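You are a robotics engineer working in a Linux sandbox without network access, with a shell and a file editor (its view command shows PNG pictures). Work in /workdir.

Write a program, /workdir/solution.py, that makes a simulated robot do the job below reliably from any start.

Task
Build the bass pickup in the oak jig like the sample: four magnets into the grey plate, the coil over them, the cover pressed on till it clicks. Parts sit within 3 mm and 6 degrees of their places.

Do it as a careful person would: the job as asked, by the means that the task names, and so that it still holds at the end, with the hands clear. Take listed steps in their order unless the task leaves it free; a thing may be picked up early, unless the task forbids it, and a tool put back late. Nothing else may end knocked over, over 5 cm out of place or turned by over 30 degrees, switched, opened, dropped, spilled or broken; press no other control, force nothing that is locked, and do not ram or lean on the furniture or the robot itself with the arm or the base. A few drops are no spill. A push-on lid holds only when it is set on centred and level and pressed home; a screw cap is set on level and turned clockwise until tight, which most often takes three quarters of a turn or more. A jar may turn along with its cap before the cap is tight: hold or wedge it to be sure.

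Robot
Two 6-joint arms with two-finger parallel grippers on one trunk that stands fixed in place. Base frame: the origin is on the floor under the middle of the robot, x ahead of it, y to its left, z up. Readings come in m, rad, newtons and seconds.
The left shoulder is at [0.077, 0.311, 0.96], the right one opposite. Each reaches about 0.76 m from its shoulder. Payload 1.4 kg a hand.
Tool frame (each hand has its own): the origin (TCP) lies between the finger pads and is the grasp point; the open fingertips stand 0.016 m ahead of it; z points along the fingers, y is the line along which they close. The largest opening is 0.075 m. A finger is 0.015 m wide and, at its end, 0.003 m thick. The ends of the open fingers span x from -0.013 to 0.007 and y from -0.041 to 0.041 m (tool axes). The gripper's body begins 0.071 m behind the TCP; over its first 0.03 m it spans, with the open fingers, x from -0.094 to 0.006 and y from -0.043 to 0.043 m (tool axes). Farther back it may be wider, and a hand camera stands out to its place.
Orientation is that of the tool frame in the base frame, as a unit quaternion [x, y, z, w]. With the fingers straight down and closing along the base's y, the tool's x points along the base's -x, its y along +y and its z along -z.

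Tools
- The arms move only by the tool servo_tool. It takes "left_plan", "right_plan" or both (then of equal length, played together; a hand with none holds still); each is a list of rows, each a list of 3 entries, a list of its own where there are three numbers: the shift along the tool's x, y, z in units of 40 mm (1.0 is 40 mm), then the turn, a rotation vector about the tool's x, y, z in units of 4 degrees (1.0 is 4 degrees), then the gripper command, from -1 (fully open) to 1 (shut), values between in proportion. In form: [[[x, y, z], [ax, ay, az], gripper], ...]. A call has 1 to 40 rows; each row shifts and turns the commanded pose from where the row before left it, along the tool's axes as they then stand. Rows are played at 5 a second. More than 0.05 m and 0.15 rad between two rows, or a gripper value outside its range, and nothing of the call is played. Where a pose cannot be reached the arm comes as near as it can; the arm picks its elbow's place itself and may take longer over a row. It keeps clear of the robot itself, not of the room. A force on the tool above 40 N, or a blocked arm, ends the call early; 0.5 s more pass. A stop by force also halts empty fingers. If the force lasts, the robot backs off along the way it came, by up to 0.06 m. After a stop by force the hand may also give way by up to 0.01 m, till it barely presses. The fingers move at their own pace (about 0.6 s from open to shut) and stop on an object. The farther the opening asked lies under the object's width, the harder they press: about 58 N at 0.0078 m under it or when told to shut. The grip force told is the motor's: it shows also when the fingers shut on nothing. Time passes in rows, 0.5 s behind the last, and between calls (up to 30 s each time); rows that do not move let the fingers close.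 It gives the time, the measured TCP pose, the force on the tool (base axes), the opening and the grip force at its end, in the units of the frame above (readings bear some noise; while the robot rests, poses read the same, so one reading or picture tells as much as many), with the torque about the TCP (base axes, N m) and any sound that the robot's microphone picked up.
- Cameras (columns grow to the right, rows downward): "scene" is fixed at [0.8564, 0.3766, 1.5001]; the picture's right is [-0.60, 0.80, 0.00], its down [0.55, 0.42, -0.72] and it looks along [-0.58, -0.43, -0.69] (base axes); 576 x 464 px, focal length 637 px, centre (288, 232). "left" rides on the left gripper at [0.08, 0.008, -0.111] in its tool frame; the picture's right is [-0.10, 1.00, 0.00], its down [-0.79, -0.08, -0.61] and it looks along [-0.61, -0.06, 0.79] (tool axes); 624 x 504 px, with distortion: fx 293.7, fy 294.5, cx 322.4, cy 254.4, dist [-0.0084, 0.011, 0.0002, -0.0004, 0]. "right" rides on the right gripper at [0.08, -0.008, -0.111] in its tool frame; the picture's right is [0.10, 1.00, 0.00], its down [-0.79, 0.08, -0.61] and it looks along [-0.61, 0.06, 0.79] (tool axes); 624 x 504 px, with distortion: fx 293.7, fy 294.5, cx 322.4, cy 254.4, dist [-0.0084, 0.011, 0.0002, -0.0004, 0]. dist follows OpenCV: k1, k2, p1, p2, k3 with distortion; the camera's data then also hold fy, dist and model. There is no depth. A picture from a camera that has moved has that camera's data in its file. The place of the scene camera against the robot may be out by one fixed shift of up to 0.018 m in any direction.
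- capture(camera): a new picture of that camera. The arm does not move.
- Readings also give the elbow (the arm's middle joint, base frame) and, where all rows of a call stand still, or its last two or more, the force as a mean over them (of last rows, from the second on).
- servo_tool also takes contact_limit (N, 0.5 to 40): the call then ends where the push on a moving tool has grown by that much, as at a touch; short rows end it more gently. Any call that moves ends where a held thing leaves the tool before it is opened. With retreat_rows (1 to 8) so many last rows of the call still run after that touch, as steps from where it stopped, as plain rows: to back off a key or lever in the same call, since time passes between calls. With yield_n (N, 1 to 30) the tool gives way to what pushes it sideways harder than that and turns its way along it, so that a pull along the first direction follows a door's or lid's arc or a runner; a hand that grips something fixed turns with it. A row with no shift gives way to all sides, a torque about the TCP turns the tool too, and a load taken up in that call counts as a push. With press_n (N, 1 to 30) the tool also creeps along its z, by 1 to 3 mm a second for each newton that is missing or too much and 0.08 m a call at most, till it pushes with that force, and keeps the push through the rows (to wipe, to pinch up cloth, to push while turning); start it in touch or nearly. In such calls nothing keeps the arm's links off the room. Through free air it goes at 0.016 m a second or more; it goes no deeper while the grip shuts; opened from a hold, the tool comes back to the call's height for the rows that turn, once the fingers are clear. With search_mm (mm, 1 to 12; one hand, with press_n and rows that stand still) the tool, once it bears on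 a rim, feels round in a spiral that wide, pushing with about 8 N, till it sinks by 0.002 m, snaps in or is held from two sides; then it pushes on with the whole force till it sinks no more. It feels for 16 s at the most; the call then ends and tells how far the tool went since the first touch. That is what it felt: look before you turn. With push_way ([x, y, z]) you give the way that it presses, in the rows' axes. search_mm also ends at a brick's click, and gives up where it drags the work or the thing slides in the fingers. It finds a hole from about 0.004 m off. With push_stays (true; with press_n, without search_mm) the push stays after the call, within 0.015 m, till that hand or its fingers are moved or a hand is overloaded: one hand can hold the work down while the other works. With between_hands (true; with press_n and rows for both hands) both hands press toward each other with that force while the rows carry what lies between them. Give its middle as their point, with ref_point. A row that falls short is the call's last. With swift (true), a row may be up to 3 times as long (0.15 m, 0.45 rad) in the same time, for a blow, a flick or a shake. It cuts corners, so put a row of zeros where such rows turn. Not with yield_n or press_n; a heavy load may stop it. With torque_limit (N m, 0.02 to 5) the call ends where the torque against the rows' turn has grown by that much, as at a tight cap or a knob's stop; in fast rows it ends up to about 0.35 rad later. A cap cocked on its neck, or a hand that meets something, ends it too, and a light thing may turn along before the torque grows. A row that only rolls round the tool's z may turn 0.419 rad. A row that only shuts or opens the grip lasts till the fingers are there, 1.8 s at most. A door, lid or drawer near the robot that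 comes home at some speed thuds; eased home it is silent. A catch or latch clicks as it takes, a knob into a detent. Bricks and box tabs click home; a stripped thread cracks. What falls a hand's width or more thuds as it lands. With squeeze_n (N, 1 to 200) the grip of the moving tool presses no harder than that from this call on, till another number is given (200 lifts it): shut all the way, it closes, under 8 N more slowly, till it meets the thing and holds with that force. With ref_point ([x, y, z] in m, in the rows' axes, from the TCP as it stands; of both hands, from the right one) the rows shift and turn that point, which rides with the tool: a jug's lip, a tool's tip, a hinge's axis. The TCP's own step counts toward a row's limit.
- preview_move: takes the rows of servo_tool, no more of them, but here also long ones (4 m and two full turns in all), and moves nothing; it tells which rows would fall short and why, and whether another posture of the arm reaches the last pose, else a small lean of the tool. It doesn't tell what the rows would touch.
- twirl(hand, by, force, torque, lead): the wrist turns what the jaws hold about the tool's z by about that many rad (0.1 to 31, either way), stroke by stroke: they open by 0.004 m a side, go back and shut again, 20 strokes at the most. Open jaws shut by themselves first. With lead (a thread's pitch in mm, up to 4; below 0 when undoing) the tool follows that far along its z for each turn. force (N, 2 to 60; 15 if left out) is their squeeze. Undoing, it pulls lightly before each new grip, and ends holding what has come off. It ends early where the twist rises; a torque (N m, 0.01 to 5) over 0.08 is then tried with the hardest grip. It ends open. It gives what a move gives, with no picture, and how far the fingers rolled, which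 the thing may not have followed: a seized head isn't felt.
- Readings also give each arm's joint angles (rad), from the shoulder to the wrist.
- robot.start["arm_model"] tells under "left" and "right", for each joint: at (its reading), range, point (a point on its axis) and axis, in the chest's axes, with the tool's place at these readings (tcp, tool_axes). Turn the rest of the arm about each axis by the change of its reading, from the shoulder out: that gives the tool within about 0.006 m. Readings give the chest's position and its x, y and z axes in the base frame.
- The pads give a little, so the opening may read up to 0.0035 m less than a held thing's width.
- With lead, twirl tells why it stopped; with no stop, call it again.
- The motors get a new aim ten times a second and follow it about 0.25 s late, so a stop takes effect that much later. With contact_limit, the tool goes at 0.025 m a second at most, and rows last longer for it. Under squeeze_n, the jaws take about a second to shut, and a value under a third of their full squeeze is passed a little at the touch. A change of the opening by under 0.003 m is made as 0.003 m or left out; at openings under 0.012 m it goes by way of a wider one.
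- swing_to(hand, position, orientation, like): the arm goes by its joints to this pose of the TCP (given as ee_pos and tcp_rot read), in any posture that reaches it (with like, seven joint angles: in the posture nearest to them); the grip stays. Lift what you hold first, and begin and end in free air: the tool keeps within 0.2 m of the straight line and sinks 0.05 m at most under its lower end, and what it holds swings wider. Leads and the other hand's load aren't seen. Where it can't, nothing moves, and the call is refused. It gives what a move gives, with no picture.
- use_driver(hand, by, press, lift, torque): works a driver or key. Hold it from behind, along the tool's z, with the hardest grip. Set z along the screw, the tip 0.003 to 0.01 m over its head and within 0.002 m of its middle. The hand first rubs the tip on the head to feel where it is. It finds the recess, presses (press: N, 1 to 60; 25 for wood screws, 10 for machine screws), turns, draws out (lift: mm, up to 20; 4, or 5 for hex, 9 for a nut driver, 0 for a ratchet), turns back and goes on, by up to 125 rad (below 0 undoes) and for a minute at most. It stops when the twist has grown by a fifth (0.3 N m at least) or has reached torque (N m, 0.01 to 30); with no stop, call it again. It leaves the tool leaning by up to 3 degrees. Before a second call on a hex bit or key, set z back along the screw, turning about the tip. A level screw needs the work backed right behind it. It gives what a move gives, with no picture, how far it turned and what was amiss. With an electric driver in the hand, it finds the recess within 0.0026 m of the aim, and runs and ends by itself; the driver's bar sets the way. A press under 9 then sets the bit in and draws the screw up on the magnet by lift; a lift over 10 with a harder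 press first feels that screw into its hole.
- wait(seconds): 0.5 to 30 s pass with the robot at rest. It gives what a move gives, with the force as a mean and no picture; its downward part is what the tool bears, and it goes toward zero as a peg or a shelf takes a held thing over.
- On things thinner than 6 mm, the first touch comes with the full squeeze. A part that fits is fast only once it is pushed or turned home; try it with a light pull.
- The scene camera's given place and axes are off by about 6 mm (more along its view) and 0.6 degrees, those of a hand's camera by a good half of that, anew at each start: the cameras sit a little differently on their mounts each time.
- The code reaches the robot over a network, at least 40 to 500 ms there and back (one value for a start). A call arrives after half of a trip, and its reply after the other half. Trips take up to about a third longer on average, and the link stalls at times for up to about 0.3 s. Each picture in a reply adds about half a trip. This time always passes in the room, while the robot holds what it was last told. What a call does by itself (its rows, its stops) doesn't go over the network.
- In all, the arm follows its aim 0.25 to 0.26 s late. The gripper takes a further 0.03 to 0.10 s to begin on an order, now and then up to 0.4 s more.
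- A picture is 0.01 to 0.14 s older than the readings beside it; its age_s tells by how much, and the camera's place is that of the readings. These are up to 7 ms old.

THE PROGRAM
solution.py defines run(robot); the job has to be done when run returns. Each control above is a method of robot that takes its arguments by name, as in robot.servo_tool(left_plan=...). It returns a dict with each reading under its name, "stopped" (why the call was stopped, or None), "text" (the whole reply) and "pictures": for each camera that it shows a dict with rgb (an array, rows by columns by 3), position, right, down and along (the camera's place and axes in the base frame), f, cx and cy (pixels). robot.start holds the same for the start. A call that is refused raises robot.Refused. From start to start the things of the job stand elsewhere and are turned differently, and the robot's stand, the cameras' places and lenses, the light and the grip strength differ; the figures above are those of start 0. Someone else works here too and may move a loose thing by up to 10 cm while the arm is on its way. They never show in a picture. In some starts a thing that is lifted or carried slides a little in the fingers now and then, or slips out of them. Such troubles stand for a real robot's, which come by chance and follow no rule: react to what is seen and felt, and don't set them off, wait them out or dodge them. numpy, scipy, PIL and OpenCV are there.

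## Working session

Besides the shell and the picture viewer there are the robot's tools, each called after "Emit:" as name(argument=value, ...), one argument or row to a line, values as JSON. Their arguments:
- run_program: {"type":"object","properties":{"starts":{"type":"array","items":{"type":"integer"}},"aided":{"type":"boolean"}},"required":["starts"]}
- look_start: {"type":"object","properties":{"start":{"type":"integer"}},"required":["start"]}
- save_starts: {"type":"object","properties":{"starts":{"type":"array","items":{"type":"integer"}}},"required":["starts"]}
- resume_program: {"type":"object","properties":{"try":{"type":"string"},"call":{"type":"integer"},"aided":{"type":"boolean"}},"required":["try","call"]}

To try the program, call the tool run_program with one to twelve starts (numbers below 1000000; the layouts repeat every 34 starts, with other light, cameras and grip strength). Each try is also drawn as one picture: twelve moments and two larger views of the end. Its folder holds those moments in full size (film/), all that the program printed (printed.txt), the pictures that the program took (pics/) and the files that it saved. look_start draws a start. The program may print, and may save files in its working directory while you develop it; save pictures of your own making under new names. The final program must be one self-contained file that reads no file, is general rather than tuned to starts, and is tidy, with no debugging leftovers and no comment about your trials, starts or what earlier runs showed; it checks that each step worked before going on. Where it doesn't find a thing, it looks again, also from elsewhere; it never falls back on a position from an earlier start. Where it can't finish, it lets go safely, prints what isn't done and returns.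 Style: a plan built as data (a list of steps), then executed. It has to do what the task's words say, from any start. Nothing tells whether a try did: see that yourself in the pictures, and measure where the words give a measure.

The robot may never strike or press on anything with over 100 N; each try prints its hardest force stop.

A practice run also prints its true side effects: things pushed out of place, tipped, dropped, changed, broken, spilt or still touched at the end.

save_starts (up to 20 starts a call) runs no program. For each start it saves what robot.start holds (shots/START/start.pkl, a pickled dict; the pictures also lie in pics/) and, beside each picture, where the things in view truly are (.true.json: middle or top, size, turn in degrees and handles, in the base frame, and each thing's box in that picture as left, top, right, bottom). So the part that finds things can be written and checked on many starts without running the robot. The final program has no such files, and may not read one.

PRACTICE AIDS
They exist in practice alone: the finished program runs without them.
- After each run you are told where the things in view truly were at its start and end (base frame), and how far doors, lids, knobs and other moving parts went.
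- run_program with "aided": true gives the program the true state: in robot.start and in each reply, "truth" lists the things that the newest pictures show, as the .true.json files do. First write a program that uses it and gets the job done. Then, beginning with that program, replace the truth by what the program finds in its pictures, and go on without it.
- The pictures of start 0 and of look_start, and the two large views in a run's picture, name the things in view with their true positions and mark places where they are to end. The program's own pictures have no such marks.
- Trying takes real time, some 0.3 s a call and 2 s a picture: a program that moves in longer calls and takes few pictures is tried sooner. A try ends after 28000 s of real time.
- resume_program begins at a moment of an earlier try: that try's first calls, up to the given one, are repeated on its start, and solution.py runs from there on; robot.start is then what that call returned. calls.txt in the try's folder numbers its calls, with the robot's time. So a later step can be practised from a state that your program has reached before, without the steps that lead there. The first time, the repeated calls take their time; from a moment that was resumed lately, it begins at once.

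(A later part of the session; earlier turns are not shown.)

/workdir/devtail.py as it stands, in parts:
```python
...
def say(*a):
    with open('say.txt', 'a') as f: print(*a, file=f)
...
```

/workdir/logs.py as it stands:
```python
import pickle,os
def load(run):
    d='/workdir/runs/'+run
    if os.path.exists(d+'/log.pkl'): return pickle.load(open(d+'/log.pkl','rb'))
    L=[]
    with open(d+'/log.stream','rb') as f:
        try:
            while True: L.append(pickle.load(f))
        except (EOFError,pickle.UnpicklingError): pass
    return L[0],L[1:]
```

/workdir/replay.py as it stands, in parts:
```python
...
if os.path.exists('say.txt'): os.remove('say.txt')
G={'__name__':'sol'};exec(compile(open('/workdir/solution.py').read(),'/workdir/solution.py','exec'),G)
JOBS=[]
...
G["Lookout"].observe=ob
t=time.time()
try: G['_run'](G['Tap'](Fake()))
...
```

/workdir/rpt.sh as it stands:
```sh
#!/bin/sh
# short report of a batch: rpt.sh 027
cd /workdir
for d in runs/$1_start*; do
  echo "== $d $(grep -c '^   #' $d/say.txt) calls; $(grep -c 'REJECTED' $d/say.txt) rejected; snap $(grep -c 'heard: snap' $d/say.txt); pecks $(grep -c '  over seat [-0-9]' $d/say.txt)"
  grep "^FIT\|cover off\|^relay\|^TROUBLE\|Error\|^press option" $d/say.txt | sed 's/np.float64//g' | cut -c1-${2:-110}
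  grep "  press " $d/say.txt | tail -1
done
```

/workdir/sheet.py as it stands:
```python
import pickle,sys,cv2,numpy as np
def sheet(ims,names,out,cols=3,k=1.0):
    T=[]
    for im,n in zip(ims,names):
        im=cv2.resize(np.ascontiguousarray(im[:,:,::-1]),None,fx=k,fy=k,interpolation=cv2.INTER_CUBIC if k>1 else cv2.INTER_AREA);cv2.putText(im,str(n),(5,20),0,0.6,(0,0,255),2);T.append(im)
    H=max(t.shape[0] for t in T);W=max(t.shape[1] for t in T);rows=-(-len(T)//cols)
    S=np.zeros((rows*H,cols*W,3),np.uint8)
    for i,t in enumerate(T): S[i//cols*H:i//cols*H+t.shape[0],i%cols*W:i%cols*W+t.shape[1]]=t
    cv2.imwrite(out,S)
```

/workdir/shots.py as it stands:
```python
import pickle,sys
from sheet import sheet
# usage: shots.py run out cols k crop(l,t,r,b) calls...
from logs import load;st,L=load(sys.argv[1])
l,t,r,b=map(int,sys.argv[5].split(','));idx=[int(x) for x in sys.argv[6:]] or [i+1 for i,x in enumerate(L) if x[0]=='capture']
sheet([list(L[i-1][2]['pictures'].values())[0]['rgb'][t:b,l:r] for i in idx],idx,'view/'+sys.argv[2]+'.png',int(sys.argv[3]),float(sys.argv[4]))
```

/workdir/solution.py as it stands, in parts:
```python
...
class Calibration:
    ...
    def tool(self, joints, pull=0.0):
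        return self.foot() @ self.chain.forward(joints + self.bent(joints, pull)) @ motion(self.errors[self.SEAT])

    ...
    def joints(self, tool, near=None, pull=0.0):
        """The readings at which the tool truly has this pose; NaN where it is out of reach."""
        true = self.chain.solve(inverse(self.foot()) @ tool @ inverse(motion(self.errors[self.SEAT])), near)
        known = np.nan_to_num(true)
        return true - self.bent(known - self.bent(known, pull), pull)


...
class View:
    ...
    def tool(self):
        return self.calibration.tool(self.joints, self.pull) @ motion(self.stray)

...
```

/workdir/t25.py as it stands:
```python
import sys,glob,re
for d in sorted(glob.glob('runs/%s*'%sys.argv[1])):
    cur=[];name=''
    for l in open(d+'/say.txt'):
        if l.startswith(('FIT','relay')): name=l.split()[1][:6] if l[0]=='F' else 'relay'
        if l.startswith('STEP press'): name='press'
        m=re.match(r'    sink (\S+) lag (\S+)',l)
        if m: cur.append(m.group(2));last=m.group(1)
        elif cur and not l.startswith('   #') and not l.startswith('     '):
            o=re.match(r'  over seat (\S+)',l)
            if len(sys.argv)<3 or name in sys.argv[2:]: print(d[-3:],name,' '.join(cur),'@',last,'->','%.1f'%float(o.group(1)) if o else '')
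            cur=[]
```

```bash
cd /workdir && ./rpt.sh 033 105 | grep -v "press option"
```

```text
== runs/033_start218 357 calls; 0 rejected; snap 1; pecks 6
FIT magnet 3 right cost -0.18 -0.12 -0.10 lean 10 yaws 70 128 tilt 0 0 0.0235 0.0235
FIT magnet 2 right cost -0.15 -0.12 -0.06 lean 10 yaws 70 -82 tilt 0 0 0.0235 0.0235
FIT magnet 1 right cost -0.15 -0.12 -0.07 lean 10 yaws 130 -82 tilt 0 0 0.0235 0.0235
FIT magnet 0 right cost -0.16 -0.11 -0.08 lean 10 yaws 140 -82 tilt 0 0 0.0235 0.0235
FIT coil coil right cost 0.30 0.02 -0.12 lean -25 yaws 91 88 tilt 0 0 0.039 0.039
TROUBLE the coil is not in the fingers
FIT coil coil right cost 0.66 -0.01 -0.12 lean -30 yaws 91 88 tilt 0 0 0.039 0.039
FIT cover cover right cost 0.88 1.33 -0.06 lean 5 yaws -46 88 tilt 8 0 0.045 0.045
  cover off 0.5730973247968797
  press 23 [-1.02, -0.54, 21.29] [ 2.46  0.   -7.62]
== runs/033_start221 497 calls; 0 rejected; snap 1; pecks 17
FIT magnet 3 left cost -0.13 -0.10 -0.06 lean 10 yaws 50 60 tilt 0 0 0.0235 0.0235
FIT magnet 2 left cost -0.01 -0.11 -0.07 lean -10 yaws -50 -90 tilt 0 0 0.0235 0.0235
FIT magnet 1 right cost 0.68 -0.12 -0.10 lean -35 yaws 0 90 tilt 0 0 0.0235 0.0235
FIT magnet 0 right cost 1.43 1.78 -0.11 lean -20 yaws -0 90 tilt 0 0 0.0235 0.0235
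FIT coil coil left cost 0.23 -0.07 -0.06 lean -10 yaws 61 -90 tilt 0 0 0.039 0.039
FIT cover cover left cost 0.14 -0.07 -0.11 lean -20 yaws -29 -90 tilt 0 0 0.045 0.045
  cover off 0.5180338531398536
  press 23 [-0.78, -1.23, 21.31] [-0.39  1.97 -5.29]
== runs/033_start222 434 calls; 0 rejected; snap 1; pecks 10
FIT magnet 3 right cost 0.59 -0.12 -0.06 lean -30 yaws 0 21 tilt 0 0 0.0235 0.0235
FIT magnet 2 right cost 0.78 -0.12 0.04 lean -40 yaws 0 72 tilt 0 0 0.0235 0.0235
FIT magnet 1 right cost 0.87 -0.11 0.81 lean 30 yaws -70 -98 tilt 0 0 0.0235 0.0235
FIT magnet 0 right cost 0.81 -0.10 0.05 lean -40 yaws 40 72 tilt 0 0 0.0235 0.0235
relay 0.3243399192562343 1.4153797515464817 [ 0.46 -0.    0.81]
FIT coil coil right cost 1.62 -0.02 1.30 lean 30 yaws 150 -88 tilt 0 8 0.039 0.039
FIT cover cover right cost 1.68 0.31 1.33 lean 30 yaws 127 -88 tilt 0 8 0.045 0.045
  cover off 2.827482864250604
FIT cover cover right cost 2.38 1.33 1.32 lean 30 yaws -89 -89 tilt 8 8 0.045 0.045
  cover off 0.6746107401236583
  cover off 0.6746107401236583
  press 23 [-3.32, -1.07, 22.74] [ 0.79  1.22 -6.32]
== runs/033_start223 185 calls; 0 rejected; snap 0; pecks 3
FIT magnet 0 right cost 0.05 -0.11 -0.07 lean 10 yaws 130 133 tilt 0 0 0.0235 0.0235
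FIT magnet 1 right cost 0.00 -0.11 -0.05 lean -10 yaws 40 83 tilt 0 0 0.0235 0.0235
FIT magnet 2 right cost 0.09 -0.07 -0.06 lean -15 yaws 40 92 tilt 0 0 0.0235 0.0235
relay inf 0.08549098115652226 [ 0.38 -0.01  0.82]
TROUBLE neither arm can bring the magnet to the jig
relay inf 0.36226781987598927 [ 0.38 -0.01  0.82]
TROUBLE neither arm can bring the magnet to the jig
relay inf 0.4603190581844334 [ 0.38 -0.01  0.82]
TROUBLE neither arm can bring the magnet to the jig
relay inf 0.4729157480566838 [ 0.38 -0.01  0.82]
TROUBLE neither arm can bring the magnet to the jig
== runs/033_start226 315 calls; 0 rejected; snap 1; pecks 7
FIT magnet 0 right cost -0.17 -0.12 -0.08 lean 10 yaws 90 -82 tilt 0 0 0.0235 0.0235
FIT magnet 1 right cost -0.14 -0.12 -0.06 lean 5 yaws 80 98 tilt 0 0 0.0235 0.0235
FIT magnet 2 right cost -0.11 -0.12 -0.06 lean 0 yaws -0 98 tilt 0 0 0.0235 0.0235
FIT magnet 3 right cost -0.06 -0.08 -0.04 lean 0 yaws -50 98 tilt 0 0 0.0235 0.0235
FIT coil coil right cost 0.28 -0.03 -0.11 lean -25 yaws 10 89 tilt 0 0 0.039 0.039
FIT cover cover right cost -0.14 -0.11 -0.06 lean 10 yaws 69 -91 tilt 0 0 0.045 0.045
  cover off 0.6719584515479017
  press 23 [-3.61, -1.62, 21.3] [ 0.33  2.28 -4.48]
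== runs/033_start228 444 calls; 1 rejected; snap 0; pecks 7
FIT magnet 3 right cost -0.09 -0.12 -0.04 lean 20 yaws -60 -81 tilt 0 0 0.0235 0.0235
TROUBLE after the magnet went in, not all parts show in their seats
FIT magnet 3 right cost -0.00 -0.11 -0.06 lean 25 yaws 130 -80 tilt 0 0 0.0235 0.0235
FIT magnet 2 right cost -0.10 -0.11 -0.06 lean 20 yaws 120 -80 tilt 0 0 0.0235 0.0235
FIT magnet 1 right cost -0.11 -0.09 -0.06 lean 15 yaws -60 -81 tilt 0 0 0.0235 0.0235
FIT magnet 0 right cost 0.42 -0.01 -0.10 lean -30 yaws 20 89 tilt 0 0 0.0235 0.0235
TROUBLE the magnet is not in the fingers
FIT magnet 0 right cost 0.73 -0.08 -0.08 lean -35 yaws 10 90 tilt 0 0 0.0235 0.0235
TROUBLE the magnet is no longer where it was
FIT magnet 0 right cost 1.23 -0.07 -0.08 lean -35 yaws 10 90 tilt 0 0 0.0235 0.0235
TROUBLE the magnet is not in the fingers
FIT magnet 0 right cost 0.97 -0.09 -0.07 lean -40 yaws 10 80 tilt 0 0 0.0235 0.0235
TROUBLE the magnet is not in the fingers
```

```bash
cd /workdir && sed -n '/STEP set magnet 4/,/TROUBLE/p' runs/033_start228/say.txt | grep -v "sink\|servo .*\] op [0-9.]* [0-9.]* $" | cut -c1-150 | head -90
```

```text
STEP set magnet 4 into the plate
direct [0.42]
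FIT magnet 0 right cost 0.42 -0.01 -0.10 lean -30 yaws 20 89 tilt 0 0 0.0235 0.0235
   #292 capture right
       jig seen 0.35 found 0.86 ok dc -12.9 [ -3.6 -13.4  -3.4  -0.2   0.    1.3] [  89.5  524.1 -105.1]
       sample seen 1.00 found 0.92 ok dc 3.2 [ 3.2 -2.7 -1.1 -0.1  0.2  0.5] [  89.6  529.7 -255.4]
       cover seen 0.84 found 1.00 ok dc 4.8 [-3.2 -1.9 -3.5 -0.3  0.1 -1.2] [ 111.   420.  -216.3]
       magnet seen 1.00 found 0.71 ok dc 9.4 [-0.  -0.  -0.  -0.5 -0.4  0.4] [   0.   623.1 -151.2]
   #294 capture right
       jig seen 0.28 found 1.00 ok dc -7.2 [-3.9  3.6 -6.2 -0.  -0.7  0.6] [  89.5  524.3 -104.9]
       magnet seen 1.00 found 0.67 ok dc 23.6 [ 0.  -0.2  0.   4.   2.5 -0.2] [   0.   623.5 -150.6]
   #297 capture right
       jig seen 0.35 found 0.99 ok dc -3.6 [-4.7  2.9 -3.9  0.5  0.2 -0.2] [  89.5  524.5 -104.5]
  aim [-0.75  2.28  1.01] 2.28 [  8.99  15.66  10.22 -15.61   5.     8.61]
   #300 capture right
       jig seen 0.34 found 1.00 ok dc -1.2 [-4.9  5.3 -7.  -0.4 -0.5  0.2] [  89.5  524.6 -104.4]
  aim [2.23 3.4  6.41] 3.4 [  7.76  16.51   9.74 -15.66   4.52   6.66]
   #303 capture right
       jig seen 0.33 found 0.99 ok dc -5.8 [-3.2  4.5 -5.4  0.2  0.3  0.6] [  89.6  524.6 -104.4]
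       magnet seen 1.00 found 0.54 REJECTED dc 0.0 [-0.   0.1  0.   2.1  4.1 -0.5] [   0.   623.7 -150.5]
  aim [2.38 1.86 6.23] 2.3800000000000003 [  5.34  21.39  12.6  -13.98   5.02   3.65]
   #306 capture right
       jig seen 0.29 found 1.00 ok dc -2.8 [-3.1  3.6 -5.5 -0.5  0.5 -0.1] [  89.6  524.7 -104.4]
  aim [5.17 2.99 6.59] 5.17 [  4.79  23.13  18.74 -16.71   5.98   2.7 ]
   #307 t=561.4 swing r 0  [0.6353, -0.1452, 0.8435] F [6.3, 1.5, 0.2] op 0.024 0.0 
  seat [ 0.79 28.45 -1.22 -5.84  0.91 -6.99]
   #310 t=566.1 swing r 0  [0.6351, -0.1446, 0.8765] F [14.3, 2.8, 0.6] op 0.0 44.8 
TROUBLE the magnet is not in the fingers
STEP set magnet 4 into the plate
direct [0.73]
FIT magnet 0 right cost 0.73 -0.08 -0.08 lean -35 yaws 10 90 tilt 0 0 0.0235 0.0235
   #337 capture right
       jig seen 0.38 found 0.85 ok dc 9.0 [ 5.8 -4.9  0.1  0.6  1.4 -1.2] [  89.6  524.9 -104.5]
       sample seen 1.00 found 0.89 ok dc 4.7 [ 5.3 -5.6  1.9  0.6 -0.   0.1] [  89.6  530.7 -254.8]
       cover seen 0.97 found 1.00 ok dc 2.9 [ 4.9  1.5  3.8 -0.4  0.4 -0.5] [ 111.1  420.9 -215.8]
       magnet seen 1.00 found 0.71 ok dc 11.8 [-0.  -0.  -0.  -0.7 -0.5 -0. ] [   0.   635.5 -148.3]
   #339 capture right
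   #342 capture right
  aim [-3.56 -2.36 -8.62] 3.5599999999999996 [ 3.89 27.5  17.66 -6.96  7.12  3.03]
   #345 capture right
  aim [-2.09 -1.83 -8.81] 2.09 [  4.99  18.52  20.   -15.33   6.79   4.56]
   #348 capture right
  aim [-1.71 -1.   -3.71] 1.71 [  5.82  12.85  17.71 -14.42   6.54   4.36]
   #351 capture right
  aim [-2.2  -0.69 -3.38] 2.2 [  6.64  12.42  13.17 -12.6    8.09   4.61]
TROUBLE the magnet is no longer where it was
STEP set magnet 4 into the plate
direct [1.23]
FIT magnet 0 right cost 1.23 -0.07 -0.08 lean -35 yaws 10 90 tilt 0 0 0.0235 0.0235
   #366 t=688.2 swing l 0  [0.2182, 0.4671, 1.0003] F [3.6, 2.0, 2.7] op 0.02 0.0 
   #368 capture right
       magnet seen 1.00 found 0.75 ok dc 2.3 [-0.1 -0.1 -0.   2.9 -2.2 -0.7] [   0.   635.7 -147.9]
   #370 capture right
       cover seen 0.97 found 0.89 ok dc -3.1 [ 0.  -0.3 -3.   0.6 -0.2 -0.5] [ 111.1  421.2 -215.5]
   #372 capture right
       magnet seen 1.00 found 0.58 ok dc 11.3 [-0.1 -0.2  0.   4.5  0.9 -0. ] [   0.   635.8 -147.9]
   #375 capture right
       magnet seen 1.00 found 0.62 ok dc -14.9 [-0.  -0.2 -0.   4.3  1.3 -0.5] [   0.   635.8 -147.8]
  aim [ 1.02 -0.13  2.66] 1.02 [  6.57  12.89   7.56 -10.78   7.39   3.5 ]
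   #378 capture right
  aim [-1.65  0.51 -0.47] 1.65 [ 5.88 16.    6.18 -8.27  3.72  3.78]
   #381 capture right
  aim [4.68 1.52 8.61] 4.68 [  5.55  15.76   7.01 -11.01   4.33   4.31]
   #384 capture right
  aim [5.12 1.27 7.29] 5.12 [ 5.01 22.99  7.1  -2.48  2.63  2.56]
   #387 capture right
       magnet seen 1.00 found 0.58 ok dc 35.4 [ 0.1 -0.2  0.  -9.1 -2.6 -0.3] [   0.   635.6 -148. ]
  aim [3.17 0.48 5.85] 3.17 [ 5.67 27.52  6.25  6.29  4.61  3.46]
   #388 t=722.8 swing r 0  [0.6445, -0.1421, 0.8436] F [6.1, 0.7, 1.2] op 0.0231 0.1 
  seat [ 1.26 19.69  2.39 -4.09  1.09 -8.36]
   #391 t=727.6 swing r 0  [0.6442, -0.1444, 0.8725] F [7.5, 1.7, 1.0] op 0.0 45.3 
TROUBLE the magnet is not in the fingers
STEP set magnet 4 into the plate
direct [0.97]
FIT magnet 0 right cost 0.97 -0.09 -0.07 lean -40 yaws 10 80 tilt 0 0 0.0235 0.0235
   #410 capture right
       magnet seen 1.00 found 0.71 ok dc -1.7 [-0.  -0.  -0.   1.7  0.2 -0.6] [   0.   651.3 -144.1]
   #412 capture right
       cover seen 1.00 found 0.90 ok dc -12.1 [-0.9  1.9 -1.2  0.6 -0.7 -0.5] [ 111.1  422.5 -215.2]
   #414 capture right
       magnet seen 1.00 found 0.67 ok dc -13.2 [ 0.  -0.1  0.   1.9  1.  -0.3] [   0.   651.8 -143.6]
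   #417 capture right
       magnet seen 1.00 found 0.62 ok dc 22.2 [-0.  -0.   0.   5.8  4.  -1. ] [   0.   651.9 -143.9]
  aim [-4.19  1.22 -7.46] 4.19 [ 5.63 31.11  6.69  9.93  3.57  4.  ]
   #420 capture right
  aim [-4.6  -0.24 -5.43] 4.6 [ 3.14 22.73 11.96 -1.9   2.88  3.69]
   #423 capture right
       magnet seen 1.00 found 0.58 ok dc -6.5 [-0.  -0.2  0.   3.3  0.  -0.5] [   0.   651.9 -143.8]
  aim [-1.71 -1.15 -3.19] 1.71 [ 1.92 22.73  5.98 -3.66  1.55  4.65]
   #426 capture right
```

```bash
cd /workdir && sed -n '/STEP set magnet 1/,/TROUBLE/p' runs/033_start228/say.txt | grep -v "servo .*\] op [0-9.]* [0-9.]* $\|sample\|cover seen" | cut -c1-150 | head -120
```

```text
STEP set magnet 1 into the plate
direct [-0.08, -0.08, -0.09, -0.07]
FIT magnet 3 right cost -0.09 -0.12 -0.04 lean 20 yaws -60 -81 tilt 0 0 0.0235 0.0235
   #53 capture right
       jig seen 0.96 found 0.96 ok dc 2.3 [-14.9   5.7  -1.7   0.1  -0.5  -0.5] [  89.4  523.8 -106.7]
       magnet seen 1.00 found 1.00 ok dc 0.3 [ 0.1  0.   0.   0.1 -0.1 -0.4] [   0.   467.7 -120.6]
       magnet seen 1.00 found 1.00 ok dc 0.4 [ 0.  -0.  -0.  -0.   0.1  0. ] [  0.1 449.3 -59.8]
       magnet seen 1.00 found 1.00 ok dc 2.2 [-0.  -0.  -0.  -0.2 -0.1  0.2] [  0.  388.4 -45.3]
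       magnet seen 1.00 found 1.00 ok dc 2.1 [-0.1  0.1  0.   0.2  0.   0.1] [  0.  431.3  17.3]
   #55 capture right
   #57 capture right
       magnet seen 1.00 found 0.92 ok dc 6.0 [ 0.   0.  -0.  -0.9 -0.3  0.2] [  0.  388.4 -45.4]
       magnet seen 1.00 found 0.96 ok dc 3.1 [-0.   0.1  0.  -0.2 -0.3 -0. ] [  0.  431.3  17.2]
   #60 capture right
       magnet seen 1.00 found 1.00 ok dc 2.9 [ 0.  -0.  -0.  -0.9  0.1  0.1] [  0.  388.5 -45.2]
       magnet seen 1.00 found 0.92 ok dc 1.4 [-0.   0.   0.  -0.2  0.1 -0. ] [  0.  431.4  17.4]
  aim [-0.14 -1.5   0.77] 1.5 [  3.2  14.4   9.6 -10.4  -8.    4.8]
   #63 capture right
       magnet seen 1.00 found 0.79 ok dc 3.0 [ 0.  -0.  -0.  -0.2  0.4  0.3] [  0.  388.6 -45.1]
       magnet seen 1.00 found 0.96 ok dc 2.4 [-0.1 -0.   0.  -0.1  0.3  0.1] [  0.  431.5  17.5]
  aim [-0.06 -1.13 -0.53] 1.13 [  4.29  15.51   8.52 -10.6   -7.68   6.4 ]
   #64 t=163.9 swing r 0  [0.4016, -0.0405, 0.8349] F [0.9, 0.0, 0.0] op 0.0231 0.1 
  seat [ 0.22 -2.54  3.98 -1.06  0.62  0.11]
   #68 capture right
     TRUE magnet [532, -70, 857] y-120 t0
       jig seen 0.42 found 0.98 ok dc 6.0 [-28.9  10.2  -0.8  -0.    0.5  -0.4] [  89.4  524.1 -106.2]
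       magnet seen 1.00 found 1.00 ok dc 1.7 [ 0.1  0.  -0.  -0.1 -0.1  0.1] [   0.   468.  -120.2]
       magnet seen 1.00 found 1.00 ok dc 1.5 [ 0.   0.1 -0.  -0.2  0.1  0.3] [  0.1 449.6 -59.4]
   #71 capture right
     TRUE magnet [535, -74, 837] y-121 t0
       jig seen 0.41 found 0.97 ok dc 10.7 [-22.7   7.   -1.1  -1.    0.9  -1. ] [  89.5  524.4 -105.9]
       magnet seen 1.00 found 1.00 ok dc 1.8 [ 0.1  0.  -0.   0.   0.1  0.1] [   0.   468.4 -119.9]
       magnet seen 1.00 found 0.92 ok dc 2.0 [ 0.   0.   0.  -0.1  0.   0.4] [  0.1 449.9 -59.2]
  aim [-0.43 -2.13  0.27] 2.13 [ 5.28 15.81  6.96 -9.59  8.    6.22]
   #74 capture right
     TRUE magnet [534, -72, 835] y-120 t1
       jig seen 0.38 found 0.97 ok dc 7.6 [-23.3  11.9  -0.6  -0.6   0.6  -0.3] [  89.5  524.5 -105.7]
       magnet seen 1.00 found 0.88 ok dc 3.0 [ 0.1  0.  -0.   0.1  0.1  0.1] [   0.   468.5 -119.8]
       magnet seen 1.00 found 0.88 ok dc 1.9 [-0.  -0.  -0.  -0.1 -0.   0.4] [  0.1 450.  -59. ]
  aim [-1.26 -0.43 -1.82] 1.26 [ 7.14 23.06 -5.66 -2.69  6.56  4.71]
   #77 capture right
     TRUE magnet [535, -72, 835] y-120 t0
       jig seen 0.40 found 0.95 ok dc 7.4 [-26.5  11.5  -1.6  -0.3   0.6  -0.2] [  89.5  524.7 -105.6]
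       magnet seen 1.00 found 0.92 ok dc 3.0 [ 0.1  0.1 -0.   0.  -0.1  0.2] [   0.   468.6 -119.6]
       magnet seen 1.00 found 1.00 ok dc 2.0 [ 0.  -0.   0.  -0.2  0.1  0.3] [  0.1 450.1 -58.9]
  aim [ 0.06 -0.79 -2.12] 0.79 [ 7.57 17.89  0.64 -9.33  7.55  6.39]
   #80 capture right
     TRUE magnet [534, -72, 832] y-121 t1
       jig seen 0.38 found 0.97 ok dc 4.9 [-22.9   7.9   0.4   0.2   0.5  -0.5] [  89.5  524.7 -105.6]
       magnet seen 1.00 found 1.00 ok dc 2.7 [ 0.1 -0.  -0.   0.   0.   0.2] [   0.   468.6 -119.6]
       magnet seen 1.00 found 0.92 ok dc 1.9 [-0.   0.   0.  -0.1  0.   0.3] [  0.1 450.1 -58.9]
  aim [-1.62 -0.6  -5.67] 1.6199999999999999 [ 7.79 15.62  1.77 -9.49  6.13  7.64]
   #83 capture right
     TRUE magnet [535, -72, 837] y-121 t0
       jig seen 0.38 found 0.97 ok dc 5.2 [-22.5   8.1   0.    0.2   0.6  -0.4] [  89.5  524.7 -105.5]
       magnet seen 1.00 found 1.00 ok dc 2.5 [ 0.1  0.  -0.   0.1  0.1  0.2] [   0.   468.6 -119.6]
       magnet seen 1.00 found 0.92 ok dc 3.1 [ 0.  -0.  -0.  -0.1  0.1  0.5] [  0.1 450.2 -58.8]
  aim [-0.21  0.2  -0.01] 0.21000000000000002 [ 7.66 12.65 -2.32 -6.5   5.26  6.95]
    sink 2.0 lag 1.5
    sink 4.0 lag 3.5
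   #86 capture right
     TRUE magnet [537, -71, 837] y-121 t0
       jig seen 0.36 found 0.98 ok dc 3.2 [-23.9   5.9   0.5  -0.2   0.3  -0.7] [  89.5  524.7 -105.5]
       magnet seen 1.00 found 1.00 ok dc 3.3 [ 0.1  0.   0.   0.  -0.1  0.2] [   0.   468.6 -119.5]
       magnet seen 1.00 found 0.88 ok dc 2.0 [ 0.  -0.   0.  -0.2  0.1  0.4] [  0.1 450.2 -58.8]
  over seat 9.413591062630312 [1.6  0.78 9.41]
   #87 t=191.8 swing r 0  [0.54, -0.0753, 0.8632] F [3.4, 0.0, 0.2] op 0.0079 59.5 
   #91 capture right
     TRUE magnet [537, -72, 846] y-121 t0
       jig seen 0.39 found 1.00 ok dc 2.7 [-20.5   4.9  -1.   -0.1   0.4  -0.1] [  89.5  524.7 -105.4]
       magnet seen 1.00 found 0.96 ok dc 2.8 [ 0.1  0.  -0.  -0.1 -0.1  0.2] [   0.   468.6 -119.5]
       magnet seen 1.00 found 0.92 ok dc 3.8 [ 0.  -0.  -0.  -0.2  0.1  0.4] [  0.1 450.2 -58.8]
  aim [ 1.95 -0.2   3.65] 1.95 [ 7.51 12.23 -1.53 -7.39  5.25  6.37]
   #94 capture right
     TRUE magnet [534, -72, 839] y-121 t0
       jig seen 0.39 found 0.98 ok dc 5.9 [-22.    6.3  -0.3  -0.4   0.5  -0.9] [  89.5  524.7 -105.4]
       magnet seen 1.00 found 0.88 ok dc 1.7 [ 0.1 -0.   0.   0.   0.   0.2] [   0.   468.7 -119.4]
       magnet seen 1.00 found 0.92 ok dc 1.8 [-0.  -0.   0.  -0.1 -0.   0.3] [  0.1 450.2 -58.7]
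  aim [-1.03 -0.45 -2.74] 1.03 [  8.69  10.03  10.87 -15.91   6.37   5.38]
   #97 capture right
     TRUE magnet [534, -72, 837] y-121 t0
       jig seen 0.38 found 0.97 ok dc 5.2 [-24.8   8.7   0.8  -0.    0.4  -0.6] [  89.5  524.7 -105.3]
       magnet seen 1.00 found 0.92 ok dc 1.7 [ 0.1 -0.   0.   0.  -0.   0.2] [   0.   468.7 -119.4]
       magnet seen 1.00 found 0.96 ok dc 2.5 [-0.  -0.   0.  -0.2  0.   0.3] [  0.1 450.3 -58.7]
  aim [-1.5  -0.32 -5.01] 1.5 [  8.34   8.28   9.94 -15.44   4.86   8.05]
   #100 capture right
     TRUE magnet [534, -71, 841] y-121 t0
       jig seen 0.39 found 1.00 ok dc 3.0 [-24.9   4.1  -0.8   0.1  -0.2  -0.4] [  89.5  524.7 -105.3]
       magnet seen 1.00 found 0.96 ok dc 1.9 [ 0.1  0.  -0.  -0.  -0.   0.2] [   0.   468.7 -119.4]
       magnet seen 1.00 found 0.92 ok dc 3.1 [ 0.  -0.  -0.  -0.1  0.1  0.4] [  0.1 450.3 -58.7]
  aim [-0.73  0.36 -0.98] 0.73 [  7.74   6.03   5.96 -12.33   3.27   8.35]
    sink 2.2 lag 2.2
    sink 4.4 lag 2.5
    sink 6.6 lag 4.5
   #104 capture right
     TRUE magnet [537, -71, 839] y-121 t1
       jig seen 0.37 found 0.98 ok dc 2.6 [-22.9   4.6  -0.8   0.1   0.2  -0.2] [  89.5  524.7 -105.3]
       magnet seen 1.00 found 0.92 ok dc 3.0 [ 0.1 -0.  -0.  -0.1 -0.2  0.3] [   0.   468.7 -119.4]
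       magnet seen 1.00 found 0.88 ok dc 3.3 [ 0.   0.  -0.  -0.3  0.1  0.4] [  0.1 450.3 -58.7]
  over seat 7.514318010212633 [1.56 1.14 7.51]
   #105 t=212.2 swing r 0  [0.5398, -0.0751, 0.8655] F [1.8, 0.4, 0.5] op 0.0079 58.5 
   #109 capture right
     TRUE magnet [536, -72, 843] y-121 t0
       jig seen 0.38 found 1.00 ok dc 3.3 [-22.1   5.9   0.1   0.1   0.   -0.7] [  89.5  524.7 -105.3]
       magnet seen 1.00 found 1.00 ok dc 1.7 [ 0.1 -0.  -0.   0.1  0.   0.1] [   0.   468.6 -119.4]
       magnet seen 1.00 found 0.96 ok dc 1.5 [-0.  -0.   0.  -0.1 -0.   0.2] [  0.1 450.3 -58.7]
  aim [ 0.51 -0.11 -1.08] 0.51 [  7.38   5.4    6.08 -12.71   3.14   8.41]
    sink 2.2 lag -0.0
    sink 4.4 lag 0.9
    sink 6.6 lag 1.4
    sink 8.7 lag 2.6
    sink 10.9 lag 3.0
   #115 capture right
     TRUE magnet [536, -71, 836] y-121 t1
       jig seen 0.36 found 0.95 ok dc 4.1 [-25.9   6.7  -1.7  -0.5  -0.4  -0.8] [  89.5  524.7 -105.3]
       magnet seen 1.00 found 1.00 ok dc 1.2 [ 0.1  0.  -0.  -0.1 -0.1  0.2] [   0.   468.7 -119.3]
       magnet seen 1.00 found 1.00 ok dc 1.2 [ 0.1  0.  -0.  -0.1 -0.   0.4] [  0.1 450.3 -58.7]
  over seat 1.1784832943215855 [1.49 0.44 1.18]
   #116 t=224.0 swing r 0  [0.5394, -0.0751, 0.862] F [1.8, -1.1, 0.0] op 0.0079 58.9 
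   #120 capture right
```

```bash
cd /workdir && cat > t27.py <<'E'
# replay helper: print joint lag during descents and sinks
import sys,re
run=sys.argv[1]
s=open('replay.py').read()
s=s.replace("t=time.time()","""A=G['Arm'];_p=A.play;import numpy as np
def play(self,*a,**k):
    j=self.joints.copy();am=self.aim.copy();z=self.calibration.tool(j)[:3,3];_p(self,*a,**k);c=sys._getframe(1).f_code.co_name;n=len(self.robot.log)
    if c in('sink','descend') and LO<=n<=HI: print(n,c[:4],'cmd',((self.aim-am)*1000).round(0)[:5],'moved',((self.joints-j)*1000).round(0)[:5],'lead',((self.aim-self.joints)*1000).round(0)[:5],'dxyz',((self.calibration.tool(self.joints)[:3,3]-z)*1000).round(1))
A.play=play
t=time.time()""").replace("/workdir/solution.py","/workdir/old/sol_%s.py"%run[:3])
LO,HI=int(sys.argv[3]),int(sys.argv[2]);sys.argv=sys.argv[:3]
exec(s)
E
python3 t27.py 033_start228 115 78
```

```text
78 desc cmd [-17. -45. -74.  94. -21.] moved [ -7. -12. -64.  78.  -8.] lead [ -5. -25.  -0.   4.  -8.] dxyz [ 0.7 -2.2 22.6]
79 desc cmd [ 17.  44.  74. -93.  19.] moved [  7.  12.  78. -85.   7.] lead [ 5.  6. -4. -4.  4.] dxyz [ -2.4   1.9 -26. ]
81 desc cmd [-17. -44. -74.  93. -19.] moved [ -6. -14. -76.  84.  -9.] lead [ -6. -23.  -2.   5.  -6.] dxyz [ 2.2 -1.2 26.7]
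82 desc cmd [ 17.  41.  70. -90.  18.] moved [  6.  10.  62. -74.   7.] lead [  5.   8.   5. -11.   5.] dxyz [ -0.6   1.9 -21. ]
84 sink cmd [ 0.  1.  5. -7.  0.] moved [ 1.  0.  2. -5.  0.] lead [  4.   9.   8. -12.   5.] dxyz [ 0.4  0.6 -0.5]
85 sink cmd [ 0.  2.  5. -7.  0.] moved [ 0.  0.  0. -5.  0.] lead [  4.  11.  14. -14.   5.] dxyz [1.  0.3 0. ]
89 desc cmd [-11. -21. -45.  60. -13.] moved [ -7.  -7. -51.  70.  -7.] lead [ -3. -22.  -7.   5.  -6.] dxyz [-1.5 -2.9 16.8]
90 desc cmd [ 17.  39.  74. -93.  18.] moved [  7.  11.  44. -66.   5.] lead [  7.   6.  23. -21.   7.] dxyz [  1.8   3.3 -16.8]
92 desc cmd [-17. -38. -75.  93. -18.] moved [ -7. -11. -58.  73.  -2.] lead [ -3. -22.   6.  -2.  -9.] dxyz [-0.5 -3.4 20. ]
93 desc cmd [  18.   36.   87. -101.   19.] moved [ 10.  12.  77. -86.   7.] lead [  5.   3.  15. -17.   3.] dxyz [ -2.    3.6 -25.8]
95 desc cmd [-18. -36. -87. 101. -20.] moved [ -7. -12. -75.  84.  -8.] lead [ -6. -21.   3.   1.  -8.] dxyz [ 1.5 -2.  25.4]
96 desc cmd [  18.   35.   86. -101.   18.] moved [  7.  12.  84. -91.   8.] lead [ 4.  1.  5. -9.  2.] dxyz [ -1.9   1.9 -27.7]
98 desc cmd [-18. -35. -86. 101. -18.] moved [ -8. -14. -58.  75. -10.] lead [ -5. -19. -23.  17.  -7.] dxyz [ 0.  -2.6 22.2]
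99 desc cmd [ 17.  32.  82. -98.  16.] moved [  8.   9.  54. -69.   7.] lead [  4.   4.   5. -12.   3.] dxyz [  0.1   3.1 -18.5]
101 sink cmd [ 0.  1.  6. -7.  0.] moved [ 0.  0.  0. -4.  0.] lead [  4.   6.  11. -15.   3.] dxyz [0.8 0.2 0. ]
102 sink cmd [ 0.  2.  6. -7.  0.] moved [ 0.  2.  4. -9.  0.] lead [  4.   5.  12. -14.   3.] dxyz [ 0.7  0.2 -1.9]
103 sink cmd [ 0.  2.  6. -7.  0.] moved [ 0.  0.  1. -5.  0.] lead [  4.   7.  17. -16.   3.] dxyz [ 0.8  0.2 -0.2]
107 desc cmd [-11. -18. -53.  66. -12.] moved [ -5.  -7. -59.  72.  -7.] lead [ -6. -20. -15.  14.  -5.] dxyz [-0.6 -1.6 18.9]
108 desc cmd [ 17.  32.  84. -99.  16.] moved [  5.   8.  66. -79.   5.] lead [ 6.  4.  3. -6.  7.] dxyz [  0.3   1.9 -20.9]
110 sink cmd [ 0.  1.  6. -7.  0.] moved [  2.   2.   5. -10.   0.] lead [ 4.  3.  4. -4.  7.] dxyz [ 0.3  1.1 -2.2]
111 sink cmd [ 0.  1.  6. -7.  0.] moved [ 0.  0.  5. -6.  0.] lead [ 4.  5.  4. -5.  7.] dxyz [ 0.1  0.  -1.2]
112 sink cmd [ 0.  2.  6. -7.  0.] moved [ 0.  0.  7. -7.  0.] lead [ 4.  6.  3. -5.  7.] dxyz [-0.2 -0.1 -1.8]
113 sink cmd [ 0.  2.  6. -7.  0.] moved [ 0.  2.  0. -3.  0.] lead [  4.   6.   9. -10.   7.] dxyz [ 0.4  0.1 -0.9]
114 sink cmd [ 0.  2.  5. -7.  0.] moved [ 0.  0.  7. -7.  0.] lead [  4.   8.   7. -10.   7.] dxyz [-0.2 -0.1 -1.7]
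log ends
cpu 29.9
```

```bash
cd /workdir && cat > t28.py <<'E'
import sys,glob,re
for r in sys.argv[1:]:
    out=[]
    for d in sorted(glob.glob('runs/%s*'%r)):
        T=open(d+'/say.txt').read()
        segs=re.split(r'\nFIT ',T)[1:]
        out.append(d[-3:]+':'+''.join(str(len(re.findall(r'over seat [-\d]',s))) for s in segs if s.startswith('magnet'))+'/'+''.join(str(len(re.findall(r'over seat [-\d]',s))) for s in segs if not s.startswith('magnet')))
    print(r,' '.join(out))
E
python3 t28.py 029 030 031 032 033; python3 t25.py 033_start221 | cut -c1-100; grep "over seat\|^FIT" runs/033_start221/say.txt | cut -c1-70 | head -20
```

```text
029 136:1211/11 139:1151/ 141:4432/12 146:4112/11 156:1131/11 157:1111/1 159:4133/13 166:4112/11
030 139:1121/11 157:1111/11 201:1111/101 202:1111/11
031 206:2111/11 208:1111/14 210:1110/ 211:1111/11 212:1111/11 213:1110/ 215:2331/11 216:1114/11 217:1333/011 218:1110/ 219:1123/12 220:210/
032 210:1111/11 213:1111/11 215:1111/11 218:2211/15 220:1132/11 222:1221/21
033 218:1111/011 221:2114/81 222:1111/411 223:111/ 226:1121/11 228:32110000/
221 magnet -0.2 1.1 -0.4 2.5 3.8 @ 10.2 -> 4.4
221 magnet 0.4 0.3 -0.6 0.5 -0.5 1.2 @ 12.7 -> -0.7
221 magnet 0.2 -1.9 -1.6 -2.7 -1.3 0.7 @ 11.9 -> -0.3
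221 magnet -1.0 0.6 0.1 0.5 1.1 @ 11.6 -> -0.3
221 magnet -1.4 -0.4 -0.2 2.0 4.2 @ 11.1 -> 4.6
221 magnet -0.9 0.6 1.4 2.9 4.9 @ 9.8 -> 4.9
221 magnet -0.4 -0.5 0.6 2.3 4.3 @ 9.7 -> 4.8
221 magnet -0.2 -0.5 -1.4 0.2 -1.1 1.1 @ 13.0 -> -0.3
221 coil 1.3 2.1 @ 2.6 -> 23.6
221 coil 1.3 -0.2 2.1 @ 3.9 -> 23.5
221 coil -0.2 0.8 -1.4 -0.1 1.2 1.8 2.6 @ 9.2 -> 16.9
221 coil 0.8 -0.9 0.9 0.5 1.5 0.1 1.4 0.2 1.5 2.8 @ 13.3 -> 14.1
221 coil 0.5 1.3 0.8 -0.0 1.2 2.5 @ 7.7 -> 18.1
221 coil -0.5 0.3 0.9 -1.1 0.2 0.2 1.9 3.2 @ 10.3 -> 16.8
221 coil 0.3 0.3 0.6 1.9 3.2 @ 6.5 -> 20.0
221 coil -2.2 -0.9 -1.6 -1.7 -1.2 -2.1 -1.3 -0.4 -1.2 0.1 0.4 -0.3 -1.2 -0.8 0.0 -0.9 0.5 2.5 @ 24.0
221 cover 0.8 0.6 1.4 1.8 1.1 -0.2 0.5 0.5 1.7 1.1 2.3 3.6 @ 19.4 -> 2.1
221 press 1.9 2.0 -0.2 1.9 2.3 3.9 @ 11.2 -> 
FIT magnet 3 left cost -0.13 -0.10 -0.06 lean 10 yaws 50 60 tilt 0 0 0
  over seat 4.356977610927638 [-0.   -1.85  4.36]
  over seat -0.7382563121499994 [-0.65  0.27 -0.74]
FIT magnet 2 left cost -0.01 -0.11 -0.07 lean -10 yaws -50 -90 tilt 0 
  over seat -0.3145438198700757 [-0.22  0.51 -0.31]
FIT magnet 1 right cost 0.68 -0.12 -0.10 lean -35 yaws 0 90 tilt 0 0 0
  over seat -0.3203667187015513 [-0.12  0.01 -0.32]
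FIT magnet 0 right cost 1.43 1.78 -0.11 lean -20 yaws -0 90 tilt 0 0 0
  over seat 4.575780639160636 [0.03 0.15 4.58]
  over seat 4.910667460184469 [-0.2   1.1   4.91]
  over seat 4.832211953414707 [-0.18  1.09  4.83]
  over seat -0.2992516380066545 [-0.19 -1.34 -0.3 ]
FIT coil coil left cost 0.23 -0.07 -0.06 lean -10 yaws 61 -90 tilt 0 0
  over seat 23.552349922589503 [ 1.57 -0.81 23.55]
  over seat 23.513414098646678 [-0.08 -0.64 23.51]
  over seat 16.941931830528677 [-0.9  -1.73 16.94]
  over seat 14.10393996357088 [-0.39  1.07 14.1 ]
  over seat 18.122134521044636 [ 0.96  0.8  18.12]
  over seat 16.785305787802844 [-0.82 -0.64 16.79]
  over seat 19.991564107528102 [-0.56 -3.1  19.99]
```

```bash
cd /workdir && grep -B14 -A3 "TROUBLE the coil" runs/033_start218/say.txt | grep -v "seen" | cut -c1-150; grep -m3 -A60 "TROUBLE the coil" runs/033_start218/say.txt | grep "TRUE" | grep -o "coil [^a-z]*y[-0-9]* t[0-9]*" | head -3; grep -n "capture\|hints" runs/033_start228/say.txt | sed -n '/#12[0-9] /,/#15[0-9] /p' | tr '\n' ' ' | cut -c1-700
```

```text
  aim [-1.53 -0.16 -0.95] 1.5299999999999998 [ 8.02 14.98  4.71 -8.85  7.24  5.35]
   #207 t=382.7 servo r 2  [0.4631, 0.0806, 0.855] F [14.1, 11.5, 0.1] op 0.0389 0.0 
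   #208 t=384.8 servo r 7  [0.4608, 0.0844, 0.8349] F [1.4, 0.1, 2.9] op 0.0389 0.1 
   #209 capture right
  aim [-0.21  1.6   3.61] 1.6 [  7.43  13.72   6.34 -11.56   6.93   5.62]
   #210 t=386.3 servo r 3  [0.4621, 0.0806, 0.8548] F [-3.2, -2.2, -3.6] op 0.0389 0.0 
   #211 t=388.4 servo r 7  [0.4602, 0.0835, 0.8304] F [2.0, 1.3, 1.9] op 0.0389 0.0 
   #212 capture right
  aim [-1.65  1.15 -1.  ] 1.65 [  5.82  16.37   9.65 -14.4    6.36   3.92]
   #213 t=389.5 swing r 0  [0.4602, 0.0833, 0.8303] F [-0.6, -1.7, -1.2] op 0.0389 0.1 
   #214 t=391.4 servo r 5  [0.4605, 0.083, 0.8302] F [-1.4, 1.0, -1.2] op 0.0 42.4 
  seat [-0.47 -0.99  0.18 -1.01 -0.86  1.13]
   #215 t=393.5 servo r 7  [0.461, 0.0805, 0.8622] F [-0.4, 0.0, -3.6] op 0.0 42.3 
   #216 t=394.4 swing r 0  [0.4603, 0.0809, 0.8622] F [-3.5, -2.5, -1.2] op 0.0 41.9 
TROUBLE the coil is not in the fingers
   #217 t=395.3 swing r 0  [0.4592, 0.0818, 0.8622] F [2.3, 1.4, 2.4] op 0.0 41.9 
   #218 t=396.9 servo r 4  [0.4599, 0.0812, 0.8624] F [-0.5, -0.5, 1.0] op 0.02 0.0 
   #219 t=399.0 servo r 7  [0.46, 0.0812, 0.901] F [-9.0, -6.8, -2.0] op 0.02 0.0 
286:   #120 capture right 293:   #122 capture right 299:   #124 capture right 309:   #129 capture right 316:   #131 capture right 322:   #133 capture right 330:   #137 capture left 332:hints magnet [(0.31, [-0.0, 623.0, -150.0])] 336:   #141 capture right 347:   #143 capture right 352:   #145 capture right 355:   #147 capture right 361:   #149 capture right 366:   #151 capture right 
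```

```bash
cd /workdir && python3 shots.py 033_start228 a 2 1 0,0,624,380 120 292 294 410
```

```text
(no output)
```

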